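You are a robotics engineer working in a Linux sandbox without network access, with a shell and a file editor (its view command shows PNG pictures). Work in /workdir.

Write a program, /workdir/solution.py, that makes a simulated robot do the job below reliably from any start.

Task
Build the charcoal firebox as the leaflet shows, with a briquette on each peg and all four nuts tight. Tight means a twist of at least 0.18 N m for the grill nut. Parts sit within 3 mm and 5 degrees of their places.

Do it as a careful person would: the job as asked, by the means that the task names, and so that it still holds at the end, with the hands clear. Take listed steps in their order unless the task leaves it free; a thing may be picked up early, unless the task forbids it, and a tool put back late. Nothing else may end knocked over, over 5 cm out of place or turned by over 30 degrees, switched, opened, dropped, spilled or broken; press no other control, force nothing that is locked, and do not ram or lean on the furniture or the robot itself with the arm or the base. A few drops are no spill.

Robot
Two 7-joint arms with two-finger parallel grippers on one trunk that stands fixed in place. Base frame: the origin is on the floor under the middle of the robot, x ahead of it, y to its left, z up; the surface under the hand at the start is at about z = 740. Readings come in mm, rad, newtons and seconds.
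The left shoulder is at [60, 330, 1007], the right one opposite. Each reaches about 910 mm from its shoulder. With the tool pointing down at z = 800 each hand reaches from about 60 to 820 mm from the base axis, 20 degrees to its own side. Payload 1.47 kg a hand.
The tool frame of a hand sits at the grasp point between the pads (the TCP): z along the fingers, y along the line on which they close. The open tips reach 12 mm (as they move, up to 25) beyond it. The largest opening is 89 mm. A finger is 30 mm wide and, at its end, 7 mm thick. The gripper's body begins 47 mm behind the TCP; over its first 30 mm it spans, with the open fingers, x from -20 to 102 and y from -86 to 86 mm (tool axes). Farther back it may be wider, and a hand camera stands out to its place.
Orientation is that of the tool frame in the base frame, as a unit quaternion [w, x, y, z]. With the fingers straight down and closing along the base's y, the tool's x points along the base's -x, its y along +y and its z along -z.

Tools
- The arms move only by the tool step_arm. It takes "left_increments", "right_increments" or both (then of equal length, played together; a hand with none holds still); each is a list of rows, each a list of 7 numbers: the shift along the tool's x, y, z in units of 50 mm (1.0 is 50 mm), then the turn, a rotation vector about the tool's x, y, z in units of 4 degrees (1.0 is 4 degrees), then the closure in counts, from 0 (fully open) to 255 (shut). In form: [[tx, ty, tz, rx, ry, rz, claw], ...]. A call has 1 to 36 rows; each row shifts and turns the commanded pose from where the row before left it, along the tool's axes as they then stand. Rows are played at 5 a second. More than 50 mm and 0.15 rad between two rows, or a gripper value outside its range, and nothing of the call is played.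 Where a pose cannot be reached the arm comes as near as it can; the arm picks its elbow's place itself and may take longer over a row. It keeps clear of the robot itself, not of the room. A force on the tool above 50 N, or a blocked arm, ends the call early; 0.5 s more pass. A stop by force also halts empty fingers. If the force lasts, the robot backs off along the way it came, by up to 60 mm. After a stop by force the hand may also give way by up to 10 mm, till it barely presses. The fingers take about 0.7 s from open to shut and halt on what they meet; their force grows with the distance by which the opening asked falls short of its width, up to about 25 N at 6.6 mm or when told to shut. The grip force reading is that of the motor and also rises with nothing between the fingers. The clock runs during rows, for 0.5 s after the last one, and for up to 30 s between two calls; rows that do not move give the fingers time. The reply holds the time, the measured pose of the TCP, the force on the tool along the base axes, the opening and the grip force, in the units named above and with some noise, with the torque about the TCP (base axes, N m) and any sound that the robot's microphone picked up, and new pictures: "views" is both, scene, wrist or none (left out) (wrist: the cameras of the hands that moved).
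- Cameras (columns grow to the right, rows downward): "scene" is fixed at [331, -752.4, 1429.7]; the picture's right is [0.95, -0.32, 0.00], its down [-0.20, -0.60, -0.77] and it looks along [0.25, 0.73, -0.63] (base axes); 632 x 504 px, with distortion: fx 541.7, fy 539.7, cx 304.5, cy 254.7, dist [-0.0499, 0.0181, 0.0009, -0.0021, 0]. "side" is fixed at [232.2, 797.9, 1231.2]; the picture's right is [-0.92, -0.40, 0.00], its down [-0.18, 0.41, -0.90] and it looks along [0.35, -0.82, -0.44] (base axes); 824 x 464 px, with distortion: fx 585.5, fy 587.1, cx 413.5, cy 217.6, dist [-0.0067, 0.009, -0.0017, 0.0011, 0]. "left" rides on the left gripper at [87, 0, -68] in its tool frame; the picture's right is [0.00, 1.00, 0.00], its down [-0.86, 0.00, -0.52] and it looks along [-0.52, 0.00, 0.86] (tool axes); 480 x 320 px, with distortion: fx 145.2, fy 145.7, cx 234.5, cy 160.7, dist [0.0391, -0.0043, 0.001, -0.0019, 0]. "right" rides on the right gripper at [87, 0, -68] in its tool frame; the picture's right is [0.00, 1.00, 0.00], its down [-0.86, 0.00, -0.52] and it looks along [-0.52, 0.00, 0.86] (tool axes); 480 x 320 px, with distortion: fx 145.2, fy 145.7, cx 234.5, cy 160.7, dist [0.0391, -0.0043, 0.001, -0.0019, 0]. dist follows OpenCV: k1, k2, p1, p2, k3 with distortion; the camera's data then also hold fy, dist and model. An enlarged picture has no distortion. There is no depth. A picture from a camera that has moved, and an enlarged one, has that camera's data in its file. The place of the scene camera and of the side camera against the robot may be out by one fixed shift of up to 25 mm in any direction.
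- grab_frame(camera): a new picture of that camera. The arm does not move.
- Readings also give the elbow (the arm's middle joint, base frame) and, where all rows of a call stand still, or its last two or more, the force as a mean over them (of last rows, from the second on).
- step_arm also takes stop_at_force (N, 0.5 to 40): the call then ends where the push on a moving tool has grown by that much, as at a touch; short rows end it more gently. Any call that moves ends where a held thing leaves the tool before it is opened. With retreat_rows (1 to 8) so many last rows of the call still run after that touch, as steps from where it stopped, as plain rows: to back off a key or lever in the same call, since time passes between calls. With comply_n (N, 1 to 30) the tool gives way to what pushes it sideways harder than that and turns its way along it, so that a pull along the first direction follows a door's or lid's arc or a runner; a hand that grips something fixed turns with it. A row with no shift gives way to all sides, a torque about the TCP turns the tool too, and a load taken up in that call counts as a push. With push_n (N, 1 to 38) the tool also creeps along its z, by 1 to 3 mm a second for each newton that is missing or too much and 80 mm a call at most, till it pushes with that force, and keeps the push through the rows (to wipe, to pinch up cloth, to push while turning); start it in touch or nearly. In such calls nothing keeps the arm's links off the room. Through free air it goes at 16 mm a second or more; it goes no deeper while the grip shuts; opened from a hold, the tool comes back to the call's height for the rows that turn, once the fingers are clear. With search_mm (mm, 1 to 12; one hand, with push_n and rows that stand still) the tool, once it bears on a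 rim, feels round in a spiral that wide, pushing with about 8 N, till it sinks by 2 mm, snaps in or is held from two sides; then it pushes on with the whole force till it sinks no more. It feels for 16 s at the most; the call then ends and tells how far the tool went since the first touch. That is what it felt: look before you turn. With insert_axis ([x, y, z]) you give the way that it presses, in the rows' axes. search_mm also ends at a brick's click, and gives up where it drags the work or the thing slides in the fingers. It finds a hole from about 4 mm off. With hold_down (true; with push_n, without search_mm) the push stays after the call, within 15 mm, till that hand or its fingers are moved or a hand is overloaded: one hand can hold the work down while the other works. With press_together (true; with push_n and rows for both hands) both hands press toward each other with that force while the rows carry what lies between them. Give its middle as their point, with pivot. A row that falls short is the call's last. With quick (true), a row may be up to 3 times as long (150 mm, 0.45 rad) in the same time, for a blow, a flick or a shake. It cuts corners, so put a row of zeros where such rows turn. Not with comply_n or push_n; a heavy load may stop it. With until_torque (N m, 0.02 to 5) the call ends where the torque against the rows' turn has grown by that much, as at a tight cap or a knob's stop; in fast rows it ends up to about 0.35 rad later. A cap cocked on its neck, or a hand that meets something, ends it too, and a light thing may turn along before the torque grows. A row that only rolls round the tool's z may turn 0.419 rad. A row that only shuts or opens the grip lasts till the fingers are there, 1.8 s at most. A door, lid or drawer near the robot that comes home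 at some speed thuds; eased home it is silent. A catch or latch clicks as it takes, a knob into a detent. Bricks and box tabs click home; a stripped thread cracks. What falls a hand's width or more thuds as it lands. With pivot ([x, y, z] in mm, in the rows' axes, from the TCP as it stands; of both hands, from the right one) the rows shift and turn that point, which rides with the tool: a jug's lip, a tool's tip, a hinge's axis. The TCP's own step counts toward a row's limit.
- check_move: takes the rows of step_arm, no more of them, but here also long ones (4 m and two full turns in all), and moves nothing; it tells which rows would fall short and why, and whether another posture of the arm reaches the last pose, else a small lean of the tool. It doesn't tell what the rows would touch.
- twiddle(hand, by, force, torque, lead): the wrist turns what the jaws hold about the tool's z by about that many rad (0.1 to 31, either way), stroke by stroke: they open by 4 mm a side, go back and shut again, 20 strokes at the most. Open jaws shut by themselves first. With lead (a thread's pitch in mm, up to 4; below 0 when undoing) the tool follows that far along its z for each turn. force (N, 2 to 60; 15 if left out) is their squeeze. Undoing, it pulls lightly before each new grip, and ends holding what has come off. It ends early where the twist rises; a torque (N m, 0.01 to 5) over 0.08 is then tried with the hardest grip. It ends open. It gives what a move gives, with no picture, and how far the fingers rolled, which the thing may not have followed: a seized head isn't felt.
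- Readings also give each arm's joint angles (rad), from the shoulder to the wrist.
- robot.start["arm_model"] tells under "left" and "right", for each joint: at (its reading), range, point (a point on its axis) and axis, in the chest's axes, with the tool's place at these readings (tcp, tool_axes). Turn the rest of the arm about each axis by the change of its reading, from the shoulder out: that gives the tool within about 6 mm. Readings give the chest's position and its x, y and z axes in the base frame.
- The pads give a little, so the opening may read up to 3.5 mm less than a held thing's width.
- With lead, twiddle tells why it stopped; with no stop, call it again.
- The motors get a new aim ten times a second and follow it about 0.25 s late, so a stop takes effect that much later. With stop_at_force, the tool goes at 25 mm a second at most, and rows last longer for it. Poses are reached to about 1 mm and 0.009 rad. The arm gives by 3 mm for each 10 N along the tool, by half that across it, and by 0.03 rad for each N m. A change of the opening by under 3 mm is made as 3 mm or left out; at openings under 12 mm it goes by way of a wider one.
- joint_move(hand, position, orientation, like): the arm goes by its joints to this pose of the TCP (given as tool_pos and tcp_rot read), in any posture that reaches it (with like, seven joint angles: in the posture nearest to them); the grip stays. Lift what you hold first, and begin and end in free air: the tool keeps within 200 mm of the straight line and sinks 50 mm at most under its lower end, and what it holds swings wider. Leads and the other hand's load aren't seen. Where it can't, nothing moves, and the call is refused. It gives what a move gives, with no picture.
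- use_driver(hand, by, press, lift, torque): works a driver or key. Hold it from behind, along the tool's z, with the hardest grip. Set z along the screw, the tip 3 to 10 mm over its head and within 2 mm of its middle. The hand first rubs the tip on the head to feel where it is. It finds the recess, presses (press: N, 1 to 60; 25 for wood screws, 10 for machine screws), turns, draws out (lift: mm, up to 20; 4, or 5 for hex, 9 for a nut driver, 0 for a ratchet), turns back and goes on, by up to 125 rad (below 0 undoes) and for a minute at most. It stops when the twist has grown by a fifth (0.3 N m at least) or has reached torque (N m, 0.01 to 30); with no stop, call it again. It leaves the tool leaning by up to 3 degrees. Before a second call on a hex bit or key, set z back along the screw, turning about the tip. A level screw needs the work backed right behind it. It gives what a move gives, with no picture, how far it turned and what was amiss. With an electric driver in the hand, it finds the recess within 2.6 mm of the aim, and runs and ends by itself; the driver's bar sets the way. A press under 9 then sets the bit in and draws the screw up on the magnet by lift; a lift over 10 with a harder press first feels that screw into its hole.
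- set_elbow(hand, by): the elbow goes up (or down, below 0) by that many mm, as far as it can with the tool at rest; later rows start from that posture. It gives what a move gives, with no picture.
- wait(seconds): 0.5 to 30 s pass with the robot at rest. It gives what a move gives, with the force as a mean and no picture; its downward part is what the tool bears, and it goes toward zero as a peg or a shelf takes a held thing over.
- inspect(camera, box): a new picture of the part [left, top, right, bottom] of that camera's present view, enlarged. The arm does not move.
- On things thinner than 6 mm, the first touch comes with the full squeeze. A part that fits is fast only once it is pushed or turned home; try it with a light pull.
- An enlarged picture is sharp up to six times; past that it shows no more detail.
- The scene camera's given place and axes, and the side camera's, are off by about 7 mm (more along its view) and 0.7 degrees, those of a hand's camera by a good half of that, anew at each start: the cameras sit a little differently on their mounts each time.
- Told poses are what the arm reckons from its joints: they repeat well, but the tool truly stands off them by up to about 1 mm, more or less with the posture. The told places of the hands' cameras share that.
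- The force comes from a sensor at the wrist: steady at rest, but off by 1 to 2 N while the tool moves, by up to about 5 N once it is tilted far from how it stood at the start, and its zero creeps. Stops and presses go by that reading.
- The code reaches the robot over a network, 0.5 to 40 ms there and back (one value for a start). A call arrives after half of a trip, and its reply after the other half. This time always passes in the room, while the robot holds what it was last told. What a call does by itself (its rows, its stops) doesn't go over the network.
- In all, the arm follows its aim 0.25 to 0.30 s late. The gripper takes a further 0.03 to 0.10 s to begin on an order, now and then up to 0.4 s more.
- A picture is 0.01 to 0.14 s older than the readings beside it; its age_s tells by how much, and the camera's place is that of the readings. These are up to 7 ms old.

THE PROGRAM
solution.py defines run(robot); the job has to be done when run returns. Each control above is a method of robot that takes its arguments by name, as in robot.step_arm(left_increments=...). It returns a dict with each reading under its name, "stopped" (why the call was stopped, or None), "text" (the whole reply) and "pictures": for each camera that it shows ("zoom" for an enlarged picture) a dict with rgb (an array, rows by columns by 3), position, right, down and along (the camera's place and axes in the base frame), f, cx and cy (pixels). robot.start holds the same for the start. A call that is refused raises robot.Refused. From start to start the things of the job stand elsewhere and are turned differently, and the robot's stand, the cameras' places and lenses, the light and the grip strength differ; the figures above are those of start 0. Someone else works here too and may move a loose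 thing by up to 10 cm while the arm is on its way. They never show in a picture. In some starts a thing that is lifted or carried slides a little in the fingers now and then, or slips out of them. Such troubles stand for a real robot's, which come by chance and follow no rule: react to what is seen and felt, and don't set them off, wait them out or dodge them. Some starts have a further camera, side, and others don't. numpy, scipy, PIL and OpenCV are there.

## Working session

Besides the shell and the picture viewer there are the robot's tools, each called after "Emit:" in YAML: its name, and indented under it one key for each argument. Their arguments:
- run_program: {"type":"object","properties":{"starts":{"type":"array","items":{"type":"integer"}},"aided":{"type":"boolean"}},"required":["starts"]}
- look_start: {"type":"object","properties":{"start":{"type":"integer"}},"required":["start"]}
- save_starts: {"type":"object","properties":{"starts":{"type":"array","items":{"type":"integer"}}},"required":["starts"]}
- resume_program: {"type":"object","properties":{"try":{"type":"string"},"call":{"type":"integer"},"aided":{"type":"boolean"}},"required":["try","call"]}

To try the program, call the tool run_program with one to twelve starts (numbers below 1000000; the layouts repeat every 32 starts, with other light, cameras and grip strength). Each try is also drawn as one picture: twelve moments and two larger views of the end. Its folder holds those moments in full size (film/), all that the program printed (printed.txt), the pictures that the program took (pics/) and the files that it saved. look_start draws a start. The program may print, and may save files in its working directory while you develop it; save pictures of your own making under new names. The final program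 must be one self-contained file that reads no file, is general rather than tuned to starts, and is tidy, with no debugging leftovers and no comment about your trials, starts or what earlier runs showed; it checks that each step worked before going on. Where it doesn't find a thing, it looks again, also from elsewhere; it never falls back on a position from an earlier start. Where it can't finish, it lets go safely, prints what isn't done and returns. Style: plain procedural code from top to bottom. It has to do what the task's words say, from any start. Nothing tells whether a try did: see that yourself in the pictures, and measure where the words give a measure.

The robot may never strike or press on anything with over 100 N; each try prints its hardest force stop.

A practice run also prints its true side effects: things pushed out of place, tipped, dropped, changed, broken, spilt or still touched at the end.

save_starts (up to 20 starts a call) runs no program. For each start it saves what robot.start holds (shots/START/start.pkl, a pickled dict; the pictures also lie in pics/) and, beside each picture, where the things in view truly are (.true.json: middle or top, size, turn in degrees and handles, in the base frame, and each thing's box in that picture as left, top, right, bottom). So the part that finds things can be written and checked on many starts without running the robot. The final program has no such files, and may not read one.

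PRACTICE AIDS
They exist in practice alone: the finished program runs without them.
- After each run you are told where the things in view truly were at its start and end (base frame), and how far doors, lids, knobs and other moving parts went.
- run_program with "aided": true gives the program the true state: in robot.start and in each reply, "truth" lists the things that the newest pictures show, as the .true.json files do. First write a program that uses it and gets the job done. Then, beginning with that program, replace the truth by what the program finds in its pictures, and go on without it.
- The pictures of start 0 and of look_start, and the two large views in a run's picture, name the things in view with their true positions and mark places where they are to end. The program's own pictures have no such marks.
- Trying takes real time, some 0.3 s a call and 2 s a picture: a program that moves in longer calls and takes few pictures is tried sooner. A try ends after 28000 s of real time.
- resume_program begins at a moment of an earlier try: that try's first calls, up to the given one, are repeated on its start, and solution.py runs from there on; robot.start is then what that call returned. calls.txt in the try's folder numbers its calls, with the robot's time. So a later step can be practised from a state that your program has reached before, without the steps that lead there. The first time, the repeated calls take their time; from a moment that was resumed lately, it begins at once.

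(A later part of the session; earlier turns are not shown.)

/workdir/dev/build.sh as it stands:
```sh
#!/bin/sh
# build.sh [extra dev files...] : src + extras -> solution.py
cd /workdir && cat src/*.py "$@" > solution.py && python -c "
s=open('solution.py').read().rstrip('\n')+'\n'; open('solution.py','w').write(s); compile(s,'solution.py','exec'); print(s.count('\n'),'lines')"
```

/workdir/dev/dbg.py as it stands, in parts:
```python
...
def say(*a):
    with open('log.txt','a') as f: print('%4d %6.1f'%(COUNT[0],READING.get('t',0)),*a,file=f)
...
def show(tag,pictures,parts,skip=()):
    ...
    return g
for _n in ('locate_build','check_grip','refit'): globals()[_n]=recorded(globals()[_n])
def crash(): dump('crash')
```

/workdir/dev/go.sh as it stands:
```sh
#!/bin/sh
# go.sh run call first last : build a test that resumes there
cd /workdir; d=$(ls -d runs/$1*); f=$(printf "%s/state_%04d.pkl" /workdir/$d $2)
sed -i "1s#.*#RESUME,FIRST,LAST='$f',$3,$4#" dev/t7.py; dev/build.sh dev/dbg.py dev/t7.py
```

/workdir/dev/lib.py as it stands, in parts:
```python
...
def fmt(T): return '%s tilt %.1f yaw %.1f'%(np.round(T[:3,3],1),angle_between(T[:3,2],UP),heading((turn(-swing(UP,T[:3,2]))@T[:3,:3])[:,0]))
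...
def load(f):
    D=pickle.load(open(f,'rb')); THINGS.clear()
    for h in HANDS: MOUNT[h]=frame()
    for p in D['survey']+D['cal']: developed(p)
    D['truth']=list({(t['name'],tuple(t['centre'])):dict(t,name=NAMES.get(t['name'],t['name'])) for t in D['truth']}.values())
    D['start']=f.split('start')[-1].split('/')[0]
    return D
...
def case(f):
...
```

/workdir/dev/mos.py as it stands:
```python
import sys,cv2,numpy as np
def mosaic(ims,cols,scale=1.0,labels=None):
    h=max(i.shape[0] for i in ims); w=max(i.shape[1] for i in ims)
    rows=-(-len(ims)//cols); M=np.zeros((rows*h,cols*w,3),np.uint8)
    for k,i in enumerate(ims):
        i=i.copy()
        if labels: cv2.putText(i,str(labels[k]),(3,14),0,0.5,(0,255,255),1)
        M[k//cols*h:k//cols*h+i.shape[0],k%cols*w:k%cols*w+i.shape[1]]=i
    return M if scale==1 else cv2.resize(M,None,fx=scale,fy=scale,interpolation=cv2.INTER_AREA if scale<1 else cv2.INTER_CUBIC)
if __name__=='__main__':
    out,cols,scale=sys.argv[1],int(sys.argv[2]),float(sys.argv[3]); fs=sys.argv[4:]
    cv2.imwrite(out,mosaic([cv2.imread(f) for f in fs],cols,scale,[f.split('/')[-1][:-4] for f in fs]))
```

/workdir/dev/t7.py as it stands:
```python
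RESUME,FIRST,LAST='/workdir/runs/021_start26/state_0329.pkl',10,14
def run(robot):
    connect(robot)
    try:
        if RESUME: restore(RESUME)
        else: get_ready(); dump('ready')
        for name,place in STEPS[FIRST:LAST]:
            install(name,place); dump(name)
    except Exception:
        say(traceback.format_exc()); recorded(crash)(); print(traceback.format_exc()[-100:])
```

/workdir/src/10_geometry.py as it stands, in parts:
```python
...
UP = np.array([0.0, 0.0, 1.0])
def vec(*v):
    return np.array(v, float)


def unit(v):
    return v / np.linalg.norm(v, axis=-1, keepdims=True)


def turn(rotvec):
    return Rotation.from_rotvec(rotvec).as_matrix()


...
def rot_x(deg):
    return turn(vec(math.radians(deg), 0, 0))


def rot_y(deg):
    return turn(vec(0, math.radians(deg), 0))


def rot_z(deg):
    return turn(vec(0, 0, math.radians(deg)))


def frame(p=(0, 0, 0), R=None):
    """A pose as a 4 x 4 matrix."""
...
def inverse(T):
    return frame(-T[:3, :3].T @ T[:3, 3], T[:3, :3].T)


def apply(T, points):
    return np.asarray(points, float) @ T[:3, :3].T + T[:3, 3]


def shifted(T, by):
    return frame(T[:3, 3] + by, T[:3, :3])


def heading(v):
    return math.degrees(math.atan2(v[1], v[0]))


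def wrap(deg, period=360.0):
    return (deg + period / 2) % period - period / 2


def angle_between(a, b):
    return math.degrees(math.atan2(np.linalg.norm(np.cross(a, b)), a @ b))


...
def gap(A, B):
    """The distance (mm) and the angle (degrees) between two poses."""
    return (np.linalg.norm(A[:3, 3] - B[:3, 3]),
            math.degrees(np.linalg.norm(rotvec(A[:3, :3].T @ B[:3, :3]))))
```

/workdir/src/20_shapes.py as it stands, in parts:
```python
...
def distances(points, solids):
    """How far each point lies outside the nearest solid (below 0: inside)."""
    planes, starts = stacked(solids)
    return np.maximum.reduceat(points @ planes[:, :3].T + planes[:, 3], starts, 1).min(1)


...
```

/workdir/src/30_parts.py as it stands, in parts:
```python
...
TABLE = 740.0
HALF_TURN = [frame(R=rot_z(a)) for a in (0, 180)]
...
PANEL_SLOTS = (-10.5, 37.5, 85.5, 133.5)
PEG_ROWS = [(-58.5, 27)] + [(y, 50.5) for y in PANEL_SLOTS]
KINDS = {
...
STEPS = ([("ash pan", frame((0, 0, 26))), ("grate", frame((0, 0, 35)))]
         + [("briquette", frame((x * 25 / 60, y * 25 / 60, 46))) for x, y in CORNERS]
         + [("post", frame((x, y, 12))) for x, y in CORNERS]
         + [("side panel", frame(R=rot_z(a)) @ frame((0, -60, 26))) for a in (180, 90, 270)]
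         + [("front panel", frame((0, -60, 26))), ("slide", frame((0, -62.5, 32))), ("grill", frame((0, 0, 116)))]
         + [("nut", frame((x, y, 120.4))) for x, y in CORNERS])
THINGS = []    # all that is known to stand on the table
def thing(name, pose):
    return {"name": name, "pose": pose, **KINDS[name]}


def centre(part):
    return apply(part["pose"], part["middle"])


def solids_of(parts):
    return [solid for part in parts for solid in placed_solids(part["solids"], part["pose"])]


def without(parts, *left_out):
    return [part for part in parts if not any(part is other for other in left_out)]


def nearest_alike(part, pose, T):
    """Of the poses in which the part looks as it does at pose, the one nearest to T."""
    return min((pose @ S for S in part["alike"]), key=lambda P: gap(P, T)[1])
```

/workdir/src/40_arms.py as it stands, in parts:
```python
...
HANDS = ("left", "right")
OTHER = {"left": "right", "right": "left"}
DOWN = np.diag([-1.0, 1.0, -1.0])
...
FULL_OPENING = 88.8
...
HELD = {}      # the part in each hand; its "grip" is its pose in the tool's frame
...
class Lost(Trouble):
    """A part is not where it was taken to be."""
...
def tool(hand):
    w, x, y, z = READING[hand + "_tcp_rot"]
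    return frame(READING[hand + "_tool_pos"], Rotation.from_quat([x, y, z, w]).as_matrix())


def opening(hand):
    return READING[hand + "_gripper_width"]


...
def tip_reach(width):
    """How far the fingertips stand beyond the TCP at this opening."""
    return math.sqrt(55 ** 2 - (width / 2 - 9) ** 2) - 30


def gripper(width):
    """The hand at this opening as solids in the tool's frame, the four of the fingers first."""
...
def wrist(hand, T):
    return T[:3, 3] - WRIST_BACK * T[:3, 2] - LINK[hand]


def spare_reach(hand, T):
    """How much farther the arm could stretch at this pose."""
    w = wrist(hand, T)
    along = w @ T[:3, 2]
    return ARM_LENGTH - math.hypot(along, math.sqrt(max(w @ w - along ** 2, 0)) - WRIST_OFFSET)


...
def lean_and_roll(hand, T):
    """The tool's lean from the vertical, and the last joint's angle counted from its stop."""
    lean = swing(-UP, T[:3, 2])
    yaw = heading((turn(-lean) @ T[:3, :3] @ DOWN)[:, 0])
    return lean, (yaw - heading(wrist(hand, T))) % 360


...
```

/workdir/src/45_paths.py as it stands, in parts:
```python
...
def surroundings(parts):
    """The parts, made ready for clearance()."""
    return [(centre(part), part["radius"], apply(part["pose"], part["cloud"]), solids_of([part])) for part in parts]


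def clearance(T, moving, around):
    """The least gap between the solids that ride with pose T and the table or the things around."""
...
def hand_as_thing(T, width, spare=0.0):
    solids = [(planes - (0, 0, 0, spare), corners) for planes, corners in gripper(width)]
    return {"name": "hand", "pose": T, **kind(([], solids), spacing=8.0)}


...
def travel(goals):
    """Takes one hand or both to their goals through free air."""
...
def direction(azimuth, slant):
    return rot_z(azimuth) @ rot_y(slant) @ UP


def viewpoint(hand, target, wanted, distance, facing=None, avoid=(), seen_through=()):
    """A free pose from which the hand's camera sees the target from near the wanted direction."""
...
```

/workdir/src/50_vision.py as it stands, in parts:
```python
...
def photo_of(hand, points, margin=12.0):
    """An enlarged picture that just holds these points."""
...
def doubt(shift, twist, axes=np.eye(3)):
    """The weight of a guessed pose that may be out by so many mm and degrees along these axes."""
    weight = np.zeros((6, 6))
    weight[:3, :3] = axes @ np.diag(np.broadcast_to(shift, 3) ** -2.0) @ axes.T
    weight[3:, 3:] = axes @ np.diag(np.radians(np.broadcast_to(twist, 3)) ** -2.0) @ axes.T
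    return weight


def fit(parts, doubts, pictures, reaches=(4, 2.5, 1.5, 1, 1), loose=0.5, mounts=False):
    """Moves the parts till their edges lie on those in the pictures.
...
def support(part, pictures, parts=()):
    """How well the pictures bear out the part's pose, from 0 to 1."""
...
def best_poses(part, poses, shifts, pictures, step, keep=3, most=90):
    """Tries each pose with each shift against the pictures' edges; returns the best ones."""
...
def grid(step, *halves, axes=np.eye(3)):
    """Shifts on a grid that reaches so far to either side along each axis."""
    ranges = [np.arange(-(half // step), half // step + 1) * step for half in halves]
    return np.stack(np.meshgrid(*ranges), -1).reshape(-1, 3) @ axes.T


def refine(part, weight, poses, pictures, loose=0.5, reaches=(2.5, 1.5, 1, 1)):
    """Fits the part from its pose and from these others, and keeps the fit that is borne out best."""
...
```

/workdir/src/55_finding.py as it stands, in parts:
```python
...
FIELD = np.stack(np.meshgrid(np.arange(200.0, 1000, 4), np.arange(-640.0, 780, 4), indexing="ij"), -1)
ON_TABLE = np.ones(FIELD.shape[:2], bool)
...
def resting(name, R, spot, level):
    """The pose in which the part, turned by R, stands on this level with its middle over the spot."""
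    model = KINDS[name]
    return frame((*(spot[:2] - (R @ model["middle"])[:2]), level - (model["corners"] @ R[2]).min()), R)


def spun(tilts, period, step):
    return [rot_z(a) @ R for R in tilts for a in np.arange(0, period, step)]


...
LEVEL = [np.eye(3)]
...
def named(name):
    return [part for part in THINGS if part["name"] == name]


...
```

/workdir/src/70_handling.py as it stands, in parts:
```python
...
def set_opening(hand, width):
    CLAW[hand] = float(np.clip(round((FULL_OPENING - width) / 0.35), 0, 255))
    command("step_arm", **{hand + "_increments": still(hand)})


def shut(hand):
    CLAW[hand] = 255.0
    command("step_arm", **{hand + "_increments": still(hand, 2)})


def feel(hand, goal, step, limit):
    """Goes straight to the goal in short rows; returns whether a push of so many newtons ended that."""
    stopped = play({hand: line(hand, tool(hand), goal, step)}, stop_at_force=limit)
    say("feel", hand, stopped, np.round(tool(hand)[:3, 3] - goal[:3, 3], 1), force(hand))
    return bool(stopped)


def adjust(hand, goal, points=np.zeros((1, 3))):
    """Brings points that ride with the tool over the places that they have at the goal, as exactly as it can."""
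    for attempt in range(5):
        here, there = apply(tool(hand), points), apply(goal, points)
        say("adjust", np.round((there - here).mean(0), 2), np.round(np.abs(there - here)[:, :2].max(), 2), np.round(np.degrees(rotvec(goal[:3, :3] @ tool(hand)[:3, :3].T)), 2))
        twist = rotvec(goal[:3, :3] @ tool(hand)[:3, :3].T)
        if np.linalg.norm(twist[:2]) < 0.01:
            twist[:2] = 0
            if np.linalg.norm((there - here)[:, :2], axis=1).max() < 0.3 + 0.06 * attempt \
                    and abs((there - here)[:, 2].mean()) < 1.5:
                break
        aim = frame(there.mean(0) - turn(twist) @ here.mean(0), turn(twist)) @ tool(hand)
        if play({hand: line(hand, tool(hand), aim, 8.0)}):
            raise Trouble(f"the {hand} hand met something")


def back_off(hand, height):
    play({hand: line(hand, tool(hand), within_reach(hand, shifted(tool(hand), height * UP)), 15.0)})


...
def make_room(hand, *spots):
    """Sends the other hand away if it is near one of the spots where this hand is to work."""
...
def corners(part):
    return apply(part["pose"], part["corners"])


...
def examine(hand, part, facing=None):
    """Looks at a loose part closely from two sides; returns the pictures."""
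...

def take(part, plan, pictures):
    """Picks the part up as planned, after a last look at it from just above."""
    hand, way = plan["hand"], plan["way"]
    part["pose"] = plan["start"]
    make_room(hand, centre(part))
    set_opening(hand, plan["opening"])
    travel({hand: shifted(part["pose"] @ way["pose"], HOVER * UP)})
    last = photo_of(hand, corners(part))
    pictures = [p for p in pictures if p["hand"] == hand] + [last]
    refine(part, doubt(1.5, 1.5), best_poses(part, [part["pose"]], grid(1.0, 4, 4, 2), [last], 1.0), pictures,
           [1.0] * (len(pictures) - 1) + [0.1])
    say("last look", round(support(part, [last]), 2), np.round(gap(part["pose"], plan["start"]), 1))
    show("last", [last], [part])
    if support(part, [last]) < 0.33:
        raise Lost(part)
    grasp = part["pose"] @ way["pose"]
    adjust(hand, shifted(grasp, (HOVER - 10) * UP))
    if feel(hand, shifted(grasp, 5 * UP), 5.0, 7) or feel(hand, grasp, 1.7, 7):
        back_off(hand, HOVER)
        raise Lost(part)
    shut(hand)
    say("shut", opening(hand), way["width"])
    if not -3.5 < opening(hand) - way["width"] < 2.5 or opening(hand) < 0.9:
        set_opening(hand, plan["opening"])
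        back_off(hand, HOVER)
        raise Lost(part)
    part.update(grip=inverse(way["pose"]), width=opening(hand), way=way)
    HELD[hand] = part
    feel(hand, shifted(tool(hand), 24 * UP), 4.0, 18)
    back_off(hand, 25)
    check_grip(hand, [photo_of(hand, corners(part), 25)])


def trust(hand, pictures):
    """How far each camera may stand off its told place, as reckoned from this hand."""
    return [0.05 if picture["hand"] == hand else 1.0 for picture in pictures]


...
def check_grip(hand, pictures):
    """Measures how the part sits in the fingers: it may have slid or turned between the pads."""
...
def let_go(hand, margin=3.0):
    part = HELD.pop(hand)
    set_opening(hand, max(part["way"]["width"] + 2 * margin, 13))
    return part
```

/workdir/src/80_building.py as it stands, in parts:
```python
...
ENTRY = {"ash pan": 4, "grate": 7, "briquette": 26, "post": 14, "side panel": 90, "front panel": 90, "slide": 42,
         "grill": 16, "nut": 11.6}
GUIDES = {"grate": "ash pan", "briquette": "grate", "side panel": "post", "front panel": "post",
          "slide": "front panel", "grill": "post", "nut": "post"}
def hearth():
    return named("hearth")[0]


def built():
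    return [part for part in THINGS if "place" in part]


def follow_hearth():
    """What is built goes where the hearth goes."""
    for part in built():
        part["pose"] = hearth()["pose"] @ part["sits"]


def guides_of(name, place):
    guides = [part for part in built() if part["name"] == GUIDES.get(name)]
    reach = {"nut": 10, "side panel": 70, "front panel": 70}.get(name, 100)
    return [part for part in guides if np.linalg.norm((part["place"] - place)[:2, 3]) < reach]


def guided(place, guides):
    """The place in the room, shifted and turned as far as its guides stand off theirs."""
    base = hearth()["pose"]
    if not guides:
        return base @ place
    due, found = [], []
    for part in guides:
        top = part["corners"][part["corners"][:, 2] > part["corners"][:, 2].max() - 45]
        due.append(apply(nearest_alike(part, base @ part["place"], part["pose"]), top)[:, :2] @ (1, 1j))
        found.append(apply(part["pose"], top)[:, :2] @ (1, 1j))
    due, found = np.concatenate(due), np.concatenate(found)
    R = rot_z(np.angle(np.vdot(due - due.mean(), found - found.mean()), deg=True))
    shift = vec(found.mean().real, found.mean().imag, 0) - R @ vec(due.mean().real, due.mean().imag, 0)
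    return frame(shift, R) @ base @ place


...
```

```bash
cd /workdir
cat > src/60_grips.py <<'E'
# ---------------------------------------------------------------- choosing grips and moves

ACROSS, ALONG = vec(1, 0, 0), vec(0, 1, 0)
HOVER = 45.0
TABLE_TOP = {"name": "table", "pose": frame()}


def grips(width, axis, point, leans, depths, toward=-UP, margin=7.0, cost=0.0):
    """Ways to hold a part: closing along axis, the fingertips so deep beyond the point, at each lean."""
    ways = []
    for lean, side, (rank, depth) in itertools.product(leans, (1, -1), enumerate(depths)):
        y, z = side * axis, turn(math.radians(lean) * axis) @ toward
        pose = frame(vec(*point) + z * (depth - tip_reach(width)), np.c_[np.cross(y, z), y, z])
        ways.append({"holding": pose, "taking": pose, "width": width, "slack": 2.5, "margin": margin,
                     "cost": cost + 3 * rank + 0.1 * abs(lean)})
    return ways


def both_ways(*leans):
    return sorted({sign * lean for lean in leans for sign in (1, -1)}, key=abs)


def panel_grips():
    """A far panel is pinched with the tool askew, and swings into line as it leaves its slot."""
    hinge = frame((0, 0, 80))
    return grips(2, ALONG, (0, 0, 76), both_ways(0, 8, 16, 24), (12,), margin=8) + [
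        dict(way, taking=hinge @ frame(R=rot_x(skew)) @ inverse(hinge) @ way["holding"], slack=9.0,
             cost=way["cost"] + 10 + abs(skew) / 2)
        for way in grips(2, ALONG, (0, 0, 80), both_ways(0, 12), (8,), margin=9) for skew in both_ways(7, 13, 19)]


def knob_grips():
    """The slide by its knob, with the fingers just clear of its face."""
    return [way for lean in (15, 30, 5, 45, 60) for way in
            grips(14, ACROSS, vec(0, -3, 40) - rot_x(lean) @ vec(0, 16, 0), (lean,), (0, -3), margin=5)]


GRIPS = {
    "ash pan": grips(2, ALONG, (0, -44, 12), both_ways(0, 8), (6, 4)),
    "grate": grips(78.8, unit(vec(1, 1, 0)), (0, 0, 26), both_ways(0, 10, 20), (10, 6), margin=5),
    "briquette": grips(33, ACROSS, (0, 0, 30), both_ways(0, 10, 20, 30, 40), (9, 4, -1))
    + grips(38, ALONG, (0, 0, 22), both_ways(30, 45, 60, 90), (10, 5), cost=15),
    "post": grips(18, ACROSS, (0, 0, 88), both_ways(0, 8, 16, 24, 32), (14,))
    + grips(18, ACROSS, (0, 0, 70), both_ways(45, 55, 90), (4, 1, -2), cost=20),
    "side panel": panel_grips(),
    "front panel": panel_grips(),
    "slide": knob_grips()
    + grips(64, ACROSS, (0, 0, 38), both_ways(0, 25, 45, 55, 65), (8, 5.5, 3), toward=-ALONG, cost=10),
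    "grill": grips(43.2, ALONG, (0, 0, 2.5), both_ways(0, 8, 16), (5,), margin=3.2)
    + grips(43.2, ALONG, (0, 19, 2.5), both_ways(0, 8, 16), (5,), margin=3.2, cost=8),
    "nut": grips(25.5, ACROSS, (0, 0, 8), (0, 15, 30, 45, 60, 90, 135, 180), (4.5, 2), margin=6),
}

# How each part can be set down on the table, to be taken afresh, and what that costs.
SET_DOWN = {
    "ash pan": [(0, spun(LEVEL, 90, 45))],
    "grate": [(0, spun(LEVEL, 90, 45))],
    "grill": [(0, spun(LEVEL, 180, 45))],
    "briquette": [(0, LEVEL), (20, spun([rot_y(90)], 180, 45))],
    "post": [(0, spun([rot_x(90)], 360, 45))],
    "slide": [(10, spun([rot_x(65)], 360, 45))],
    "nut": [(0, LEVEL), (40, spun([rot_x(90)], 360, 90))],
}


def strain(hand, T, rise, most_lean=57.0):
    """A cost for working at this pose and so far above it; infinite where the arm cannot."""
    lean = math.degrees(math.acos(min(1.0, -T[2, 2])))
    if lean > most_lean:
        return math.inf
    spare = min(spare_reach(hand, T), spare_reach(hand, shifted(T, rise * UP)))
    twist = abs(lean_and_roll(hand, T)[1] - 180)
    if spare < 6 or twist > 150 or np.hypot(*wrist(hand, T)[:2]) < 190:
        return math.inf
    return 0.2 * lean + 0.03 * twist + 0.2 * max(0.0, twist - 115) + 0.6 * max(0.0, 25 - spare)


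def options_at(part, base, place, rise, cost=0.0, most_lean=57.0):
    """The part at this place on the base, in each of the turns in which it looks the same."""
    return [{"base": base, "place": place @ S, "pose": base["pose"] @ place @ S, "rise": rise, "cost": cost,
             "most lean": most_lean} for S in part["alike"]]


def ranked(hand, grip, options):
    costs = [(o["cost"] + strain(hand, o["pose"] @ grip, o["rise"], o["most lean"]), o) for o in options]
    return sorted([pair for pair in costs if pair[0] < math.inf], key=lambda pair: pair[0])


def roomiest(choices, grip, width, margins, around):
    """Of the ranked options, the best that leaves the fingers room: (cost, option, opening)."""
    best = (math.inf, None, None)
    for (cost, option), (rank, margin) in itertools.product(choices, enumerate(margins)):
        if cost + 3 * rank < best[0]:
            T, wide = option["pose"] @ grip, min(max(width + 2 * margin, 13), FULL_OPENING)
            room = min(clearance(T, gripper(wide), around), clearance(T, gripper(width), around),
                       clearance(shifted(T, 15 * UP), gripper(wide), around))
            total = cost + 3 * rank + 5 * max(0.0, 3.5 - room)
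            if room > 0.8 and total < best[0]:
                best = (total, option, wide)
    return best


def plan_move(part, goals, hands=HANDS):
    """The best hand and grip to take the part from where it is to one of the goals, or None."""
    around = surroundings(without(THINGS, part.get("stands for", part)))
    starts = options_at(part, TABLE_TOP, part["pose"], HOVER)
    plan = {"cost": math.inf}
    for way, hand in itertools.product(sorted(GRIPS[part["name"]], key=lambda way: way["cost"]), hands):
        ends = ranked(hand, way["holding"], goals) if way["cost"] < plan["cost"] else []
        begins = ranked(hand, way["taking"], starts) if ends else []
        if not begins or way["cost"] + begins[0][0] + ends[0][0] >= plan["cost"]:
            continue
        taking, start, width = roomiest(begins, way["taking"], way["width"],
                                        sorted({way["margin"], min(way["margin"], 4.0)}, reverse=True), around)
        if way["cost"] + taking + ends[0][0] < plan["cost"]:
            leaving, goal, _ = roomiest(ends, way["holding"], way["width"], [3.0], around)
            if way["cost"] + taking + leaving < plan["cost"]:
                plan = {"cost": way["cost"] + taking + leaving, "hand": hand, "way": way, "start": start["pose"],
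                        "goal": goal, "opening": width}
    return plan if plan["cost"] < math.inf else None


def free_spot(part, keep_off=()):
    """A bare spot of the table, handy for both arms, with room for the part and a hand around it."""
    spots = np.array([(x, y, TABLE + 4) for x in range(330, 561, 15) for y in range(-330, 421, 15)], float)
    spots = spots[spots[:, 0] > FIELD[ON_TABLE][:, 0].min() + 80 + part["radius"]]
    others = [(planes, corners) for planes, corners in solids_of(without(THINGS, part) + list(keep_off))]
    room = np.min([distances(spots + height * UP, others) for height in (0, 20)], 0) - part["radius"]
    return spots[np.argmax(np.minimum(room, 70) - 0.1 * np.hypot(spots[:, 0] - 400, spots[:, 1]))]


def stopovers(part, keep_off=()):
    """Where and how the part can be set down between two grips."""
    name, spot, options = part["name"], free_spot(part, keep_off), []
    for cost, turns in SET_DOWN.get(name, []):
        for R, drop in itertools.product(turns, (0, 5) if name == "nut" else (0,)):
            options.append(options_at(part, TABLE_TOP, resting(name, R, spot, TABLE + drop), 30, cost + drop))
    if name == "slide":
        for rack, S in itertools.product(named("rack"), HALF_TURN):
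            options.append(options_at(part, rack, frame((-45, SLIDE_SLOT, 8)) @ S, 16 + 22))
    return options


def next_move(part, goals, hands=HANDS):
    """The first of up to three moves that bring the part to one of the goals, or None."""
    plan = plan_move(part, goals, hands) or plan_move(part, goals)
    stops = stopovers(part) if plan is None else []
    for _ in range(2):
        if plan is None and goals:
            onward = [(plan_move({**part, "pose": lowered(stop[0]), "stands for": part}, goals), stop) for stop in stops]
            goals = [dict(option, cost=option["cost"] + then["cost"]) for then, stop in onward if then for option in stop]
            plan = plan_move(part, goals, hands) or plan_move(part, goals)
    return plan


def lowered(option):
    """Where a part comes to rest once it is let go at this stopover."""
    return option["pose"]


E
python - <<'E'
s=open('/workdir/src/30_parts.py').read()
s=s.replace("PEG_ROWS = [(-58.5, 27)] +","SLIDE_SLOT = -58.5\nPEG_ROWS = [(SLIDE_SLOT, 27)] +")
open('/workdir/src/30_parts.py','w').write(s)
s=open('/workdir/src/60_grips.py').read()
a=s.index('def stopovers')
s=s[:a]+'''def stopovers(part, keep_off=()):
    """Where the part can be set down between two grips: how it then rests, and how it may be let go."""
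    name, spot, stops = part["name"], free_spot(part, keep_off), []
    for cost, turns in SET_DOWN.get(name, []):
        for pose in [resting(name, R, spot, TABLE) for R in turns]:
            stops.append((pose, [option for drop in ((0, 5) if name == "nut" else (0,)) for option in
                                 options_at(part, TABLE_TOP, shifted(pose, drop * UP), 30, cost + drop)]))
    if name == "slide":
        for rack, S in itertools.product(named("rack"), HALF_TURN):
            place = frame((-45, SLIDE_SLOT, 8)) @ S
            stops.append((rack["pose"] @ place, options_at(part, rack, place, 16 + 22)))
    return stops


def next_move(part, goals, hands=HANDS):
    """The first of up to three moves that bring the part to one of the goals, or None."""
    for moves in (1, 2, 3):
        plan = plan_move(part, goals, hands) or plan_move(part, goals)
        if plan or moves == 3:
            return plan
        onward = [(plan_move({**part, "pose": pose, "stands for": part}, goals), options)
                  for pose, options in stopovers(part)]
        goals = [dict(o, cost=o["cost"] + then["cost"]) for then, options in onward if then for o in options]


'''
s=s.replace("others = [(planes, corners) for planes, corners in solids_of(without(THINGS, part) + list(keep_off))]","others = solids_of(without(THINGS, part) + list(keep_off))")
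open('/workdir/src/60_grips.py','w').write(s)
E
cd dev; cat > c5.py <<'E'
from lib import *
case(sorted(glob.glob('../runs/022_start26/case_*locate*'))[-1])
ON_TABLE[:]=pickle.load(open('../runs/022_start26/state_0455.pkl','rb'))['ON_TABLE']
for n,W in GRIPS.items():
    bad=[w for w in W if clearance(frame(2*TABLE*UP)@w['holding'],gripper(w['width']+6),surroundings([thing(n,frame(2*TABLE*UP))]))<.8]
    print(n,len(W),len(bad),sorted({round(angle_between(w['holding'][:3,2],-UP)) for w in bad}))
def pl(p): return p and '%s cost %.1f open %.0f take %s | %s %s'%(p['hand'],p['cost'],p['opening'],fmt(p['start']@p['way']['taking']@frame(R=DOWN)),p['goal']['base']['name'],fmt(p['goal']['pose']@p['way']['holding']@frame(R=DOWN)))
for name,place in STEPS[14:17]:
  for part in named(name):
    q=part['pose']
    for k in range(3):
        t=time.time(); p=next_move(part,options_at(part,hearth(),place,ENTRY[name]+22,0,3 if name=='nut' else 57)); print(name,round(time.time()-t,1),pl(p))
        if not p or p['goal']['base'] is hearth(): break
        part['pose']=p['goal']['pose']
    part['pose']=q
E
python c5.py
```

```text
ash pan 12 0 []
grate 20 0 []
briquette 86 0 []
post 54 0 []
side panel 50 0 []
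front panel 50 0 []
slide 74 0 []
grill 20 8 [16]
nut 32 0 []
slide 1.1 left cost 39.0 open 78 take [384.1 507.5 769.3] tilt 30.6 yaw -143.7 | rack [586.2 455.4 799.6] tilt 35.0 yaw -179.9
slide 0.0 left cost 3.7 open 24 take [555.3 455.4 811.2] tilt 5.0 yaw -179.9 | hearth [436.7 150.4 835.9] tilt 5.0 yaw 179.6
grill 0.0 right cost 3.3 open 50 take [690.6 -44.2 781.4] tilt 0.2 yaw -89.9 | hearth [520.3 150.  877.4] tilt 0.1 yaw -90.4
nut 0.0 left cost 1.2 open 38 take [378.3 326.5 770.1] tilt 4.9 yaw 179.7 | hearth [579.9  89.6 889.2] tilt 0.1 yaw 149.6
nut 0.0 left cost 0.6 open 38 take [597.5 600.8 770.3] tilt 1.5 yaw -150.4 | hearth [579.9  89.6 889.2] tilt 0.1 yaw 149.6
nut 0.0 left cost 0.5 open 38 take [531.5 434.4 777.7] tilt 1.6 yaw -166.0 | hearth [579.9  89.6 889.2] tilt 0.1 yaw 149.6Traceback (most recent call last):
  File "/workdir/dev/c5.py", line 12, in <module>
    t=time.time(); p=next_move(part,options_at(part,hearth(),place,ENTRY[name]+22,0,3 if name=='nut' else 57)); print(name,round(time.time()-t,1),pl(p))
                     ~~~~~~~~~^^^^^^^^^^^^^^^^^^^^^^^^^^^^^^^^^^^^^^^^^^^^^^^^^^^^^^^^^^^^^^^^^^^^^^^^^^^^^^^^
  File "/workdir/src/60_grips.py", line 149, in next_move
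    plan = plan_move(part, goals, hands) or plan_move(part, goals)
           ~~~~~~~~~^^^^^^^^^^^^^^^^^^^^
  File "/workdir/src/60_grips.py", line 109, in plan_move
    ends = ranked(hand, way["holding"], goals) if way["cost"] < plan["cost"] else []
           ~~~~~~^^^^^^^^^^^^^^^^^^^^^^^^^^^^^
  File "/workdir/src/60_grips.py", line 85, in ranked
    costs = [(o["cost"] + strain(hand, o["pose"] @ grip, o["rise"], o["most lean"]), o) for o in options]
                          ~~~~~~^^^^^^^^^^^^^^^^^^^^^^^^^^^^^^^^^^^^^^^^^^^^^^^^^^^
  File "/workdir/src/60_grips.py", line 68, in strain
    lean = math.degrees(math.acos(min(1.0, -T[2, 2])))
                        ~~~~~~~~~^^^^^^^^^^^^^^^^^^^^
ValueError: math domain error
```

```bash
cd /workdir; python - <<'E'
s=open('src/60_grips.py').read()
s=s.replace("lean = math.degrees(math.acos(min(1.0, -T[2, 2])))","lean = math.degrees(math.atan2(math.hypot(T[0, 2], T[1, 2]), -T[2, 2]))")
s=s.replace("both_ways(0, 8, 16), (5,), margin=3.2","both_ways(0, 6, 12), (5,), margin=3.2")
open('src/60_grips.py','w').write(s)

s=open('src/70_handling.py').read()
a=s.index('def take('); b=s.index('def trust(')
s=s[:a]+'''def take(part, plan, pictures):
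    """Picks the part up as planned, after a last look at it from just above."""
    hand, way = plan["hand"], plan["way"]
    part["pose"] = plan["start"]
    make_room(hand, centre(part))
    set_opening(hand, plan["opening"])
    travel({hand: shifted(part["pose"] @ way["taking"], HOVER * UP)})
    last = photo_of(hand, corners(part))
    pictures = [p for p in pictures if p["hand"] == hand] + [last]
    refine(part, doubt(1.5, 1.5), best_poses(part, [part["pose"]], grid(1.0, 4, 4, 2), [last], 1.0), pictures,
           [1.0] * (len(pictures) - 1) + [0.1])
    say("last look", round(support(part, [last]), 2), np.round(gap(part["pose"], plan["start"]), 1))
    show("last", [last], [part])
    if support(part, [last]) < 0.33:
        raise Lost(part)
    grasp = part["pose"] @ way["taking"]
    adjust(hand, shifted(grasp, (HOVER - 10) * UP), within=0.7)
    if feel(hand, shifted(grasp, 5 * UP), 5.0, 7) or feel(hand, grasp, 1.7, 7):
        back_off(hand, HOVER)
        raise Lost(part)
    shut(hand)
    say("shut", opening(hand), way["width"])
    if not -3.5 < opening(hand) - way["width"] < way["slack"] or opening(hand) < 0.9:
        set_opening(hand, plan["opening"])
        back_off(hand, HOVER)
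        raise Lost(part)
    part.update(grip=inverse(way["holding"]), width=way["width"])
    HELD[hand] = part
    feel(hand, shifted(tool(hand), 24 * UP), 4.0, 18)
    back_off(hand, 25)
    check_grip(hand, [photo_of(hand, corners(part), 25)])


'''+s[b:]
s=s.replace("def adjust(hand, goal, points=np.zeros((1, 3))):","def adjust(hand, goal, points=np.zeros((1, 3)), within=0.3):").replace("< 0.3 + 0.06 * attempt","< within + 0.06 * attempt")
s=s.replace('''    set_opening(hand, max(part["way"]["width"] + 2 * margin, 13))''','''    set_opening(hand, max(part["width"] + 2 * margin, 13))''')
open('src/70_handling.py','w').write(s)

s=open('src/80_building.py').read()
a=s.index('def guided(')
s=s[:a]+'''def guided(pose, guides):
    """The pose, shifted and turned as far as its guides stand off their places."""
    if not guides:
        return pose
    due, found = [], []
    for part in guides:
        top = part["corners"][part["corners"][:, 2] > part["corners"][:, 2].max() - 45]
        due.append(apply(nearest_alike(part, hearth()["pose"] @ part["place"], part["pose"]), top)[:, :2] @ (1, 1j))
        found.append(apply(part["pose"], top)[:, :2] @ (1, 1j))
    due, found = np.concatenate(due), np.concatenate(found)
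    R = rot_z(np.angle(np.vdot(due - due.mean(), found - found.mean()), deg=True))
    return frame(vec(found.mean().real, found.mean().imag, 0) - R @ vec(due.mean().real, due.mean().imag, 0), R) @ pose


def watch(hand, seat, rise):
    """Sets the other hand's camera where it sees this hand's part go in, from its own side."""
    other, part = OTHER[hand], HELD[hand]
    side, T = 1 if other == "left" else -1, seat @ inverse(part["grip"])
    azimuth = side * np.clip(120 + wrap(side * heading(T[:3, 1]) - 120, 180), 75, 140)
    target = apply(seat, part["middle"])
    target[2] = apply(seat, part["corners"])[:, 2].min() + rise - 8
    working = [hand_as_thing(shifted(T, height * UP), part["width"], 10.0) for height in (0, rise, rise + 80)]
    travel({other: viewpoint(other, target, direction(azimuth, 55), 330, avoid=working, seen_through=built() + [part])})


def locate(base, guides, pictures, hand):
    """Measures the base, these parts on it and what the hand holds, all against each other."""
    held, before, loose = [HELD[hand]] if hand in HELD else [], base["pose"], trust(hand, pictures)
    turned = [before @ frame(R=rot_z(a)) for a in (-1.5, 0, 1.5)]
    refine(base, doubt((1.5, 1.5, 0.5), (0.1, 0.1, 0.5)),
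           best_poses(base, turned, grid(0.8, 6, 6, 0), pictures, 0.8, keep=2, most=200), pictures, loose)
    follow_hearth()
    for part in guides:
        refine(part, doubt((1, 1, 0.5), 1), best_poses(part, [part["pose"]], grid(0.7, 4, 4, 0), pictures, 0.7),
               pictures, loose)
    fit([base] + guides + held, [doubt((1, 1, 0.5), (0.1, 0.1, 0.5))] + [doubt((1, 1, 0.5), 1)] * len(guides)
        + [doubt((1, 0.7, 1), 1, tool(hand)[:3, :3])] * len(held), pictures, (2, 1.5, 1, 1), loose)
    for part in guides:
        part["sits"] = inverse(hearth()["pose"]) @ part["pose"]
    follow_hearth()
    for part in held:
        part["grip"] = inverse(tool(hand)) @ part["pose"]
    say("build", np.round(gap(before, base["pose"]), 2), [round(support(p, pictures), 2) for p in [base] + guides + held],
        np.round(pictures[-1]["shift"], 1), [np.round((p["sits"] - p["place"])[:3, 3], 1) for p in guides if "place" in p])
    show("build", pictures, [base] + guides + held)


def lower(hand, entry, seat):
    """Lowers the held part from its entry to its seat; returns by how much it stopped short."""
    part = HELD[hand]
    height = corners(part)[:, 2]
    leading = apply(part["grip"], part["corners"][height < height.min() + 3])
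    above = shifted(entry, 4 * UP)
    adjust(hand, above @ inverse(part["grip"]), leading)
    start, depth = tool(hand), entry[2, 3] - seat[2, 3]
    marks = [(shifted(entry, -min(7, depth) * UP), 1.2), (shifted(seat, 4 * UP), 4.0), (shifted(seat, -2 * UP), 1.0)]
    for pose, step in marks if depth > 14 else marks[2:]:
        if feel(hand, pose @ inverse(above) @ start, step, 6):
            break
    return part["pose"][2, 3] - seat[2, 3]


def put_in(hand, goal):
    """Lines the held part up with its place by the cameras of both hands, and lowers it in."""
    part, base, rise = HELD[hand], goal["base"], goal["rise"]
    guides = guides_of(part["name"], goal["place"]) if base is hearth() else []
    seat = base["pose"] @ goal["place"]
    travel({hand: shifted(seat, rise * UP) @ inverse(part["grip"])})
    watch(hand, seat, rise)
    mouth = apply(seat, part["middle"])
    mouth[2] = corners(part)[:, 2].min() - APPROACH
    pictures = [photo_of(h, np.r_[corners(part), mouth + grid(45, 45, 45, 0)]) for h in (hand, OTHER[hand])]
    check_grip(hand, pictures)
    locate(base, guides, pictures, hand)
    entry = shifted(guided(base["pose"] @ goal["place"], guides), (rise - APPROACH) * UP)
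    seat = guided(base["pose"] @ goal["place"], [] if "panel" in part["name"] else guides)
    short = lower(hand, entry, seat)
    say("short", round(short, 1))
    if part["name"] == "nut":
        screw_on(hand)
    else:
        let_go(hand)
    back_off(hand, 45)
    part["pose"] = seat
    if base is hearth():
        part.update(place=goal["place"], sits=inverse(base["pose"]) @ seat)
    locate(base, [part], [photo_of(h, corners(part), 30) for h in (hand, OTHER[hand])], hand)


def set_down(hand, goal):
    part = HELD[hand]
    T = goal["pose"] @ inverse(part["grip"])
    make_room(hand, T[:3, 3])
    travel({hand: shifted(T, goal["rise"] * UP)})
    check_grip(hand, [photo_of(hand, corners(part), 25)])
    T = goal["pose"] @ inverse(part["grip"])
    if not feel(hand, shifted(T, 6 * UP), 4.0, 5):
        feel(hand, shifted(T, -1.5 * UP), 1.0, 3)
    let_go(hand, 4.0)
    back_off(hand, 45)


def install(name, place):
    part = min([part for part in named(name) if "place" not in part], key=lambda part: centre(part)[0])
    while "place" not in part:
        goals = options_at(part, hearth(), place, ENTRY[name] + APPROACH, most_lean=3.0 if name == "nut" else 57.0)
        plan = next_move(part, goals)
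        pictures = examine(plan["hand"], part, plan["start"] @ plan["way"]["taking"])
        plan = next_move(part, goals, [plan["hand"]])
        say("plan", name, plan["hand"], round(plan["cost"], 1), plan["opening"], fmt(plan["start"] @ plan["way"]["taking"] @ frame(R=DOWN)), plan["goal"]["base"]["name"], fmt(plan["goal"]["pose"] @ plan["way"]["holding"] @ frame(R=DOWN)))
        take(part, plan, pictures)
        if plan["goal"]["base"] is TABLE_TOP:
            set_down(plan["hand"], plan["goal"])
        else:
            put_in(plan["hand"], plan["goal"])


'''
s=s.replace('''GUIDES = {''','''APPROACH = 22.0
GUIDES = {''')
open('src/80_building.py','w').write(s)
s=open('dev/dbg.py').read()
s=s.replace("'locate_build'","'locate'")
open('dev/dbg.py','w').write(s)
E
cd dev; python c5.py 2>&1 | tail -3; cd ..; dev/go.sh 022 455 14 16
```

```text
nut 0.0 left cost 0.5 open 38 take [531.5 434.4 777.7] tilt 1.6 yaw -166.0 | hearth [579.9  89.6 889.2] tilt 0.1 yaw 149.6
nut 0.9 left cost 32.8 open 38 take [517.8 565.4 774.5] tilt 54.7 yaw 119.3 | table [398.1 -23.1 772.8] tilt 30.0 yaw 135.0
nut 0.0 left cost 0.2 open 38 take [390.  -15.  773.4] tilt 0.0 yaw 135.0 | hearth [579.9  89.6 889.2] tilt 0.1 yaw 149.6
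1615 lines
```

Emit:
resume_program:
  try: "022_start26"
  call: 455

```text
start 26: the program ran to its end; ended at 648 s after 33 calls; force stops 0; side effects: none; picture: runs/023_start26/film.png
truly, at the start (base frame, mm): cast iron hearth middle [520.0, 149.0, 755.0], turned -90.0 degrees; corner post middle [580.0, 305.0, 810.0], turned -90.0 degrees; corner post middle [642.0, 305.0, 810.0], turned -90.0 degrees; corner post middle [704.0, 305.0, 810.0], turned -90.0 degrees; corner post middle [766.0, 305.0, 810.0], turned -90.0 degrees; side panel middle [672.0, 455.0, 792.0], turned -90.0 degrees; side panel middle [720.0, 455.0, 792.0], turned -90.0 degrees; side panel middle [768.0, 455.0, 792.0], turned -90.0 degrees; front panel middle [621.0, 455.0, 792.0], turned -90.0 degrees; draft slide middle [398.0, 517.0, 744.0], turned -54.0 degrees; ash pan middle [537.0, -5.0, 756.0], turned -90.0 degrees; fire grate middle [537.0, -126.0, 766.0], turned -90.0 degrees; hex briquette middle [526.0, -208.0, 768.0], turned -143.0 degrees; hex briquette middle [686.0, -170.0, 768.0], turned 168.0 degrees; hex briquette middle [631.0, -166.0, 768.0], turned 89.0 degrees; hex briquette middle [731.0, -275.0, 760.0], turned -131.0 degrees
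truly, at the end (base frame, mm): cast iron hearth middle [520.0, 149.0, 755.0], turned -90.0 degrees; corner post middle [580.0, 88.0, 812.0], turned -90.0 degrees; corner post middle [581.0, 209.0, 812.0], turned -90.0 degrees; corner post middle [459.0, 89.0, 812.0], turned -89.0 degrees; corner post middle [460.0, 210.0, 812.0], turned -91.0 degrees; side panel middle [580.0, 148.0, 810.0], turned 90.0 degrees; side panel middle [520.0, 88.0, 810.0], turned 180.0 degrees; side panel middle [521.0, 209.0, 810.0], turned 180.0 degrees; front panel middle [457.0, 150.0, 810.0], turned -90.0 degrees; draft slide middle [546.0, 454.0, 757.0], turned -90.0 degrees; ash pan middle [521.0, 149.0, 774.0], turned -90.0 degrees; fire grate middle [520.0, 150.0, 793.0], turned -90.0 degrees; hex briquette middle [546.0, 125.0, 806.0], turned -89.0 degrees; hex briquette middle [495.0, 124.0, 806.0], turned 151.0 degrees; hex briquette middle [545.0, 175.0, 806.0], turned 150.0 degrees; hex briquette middle [496.0, 175.0, 806.0], turned -150.0 degrees
53.8 ],
       [  -0.01,   -0.  ,    1.  ,    7.6 ],
       [   0.  ,    0.  ,    0.  ,    1.  ]])}
```

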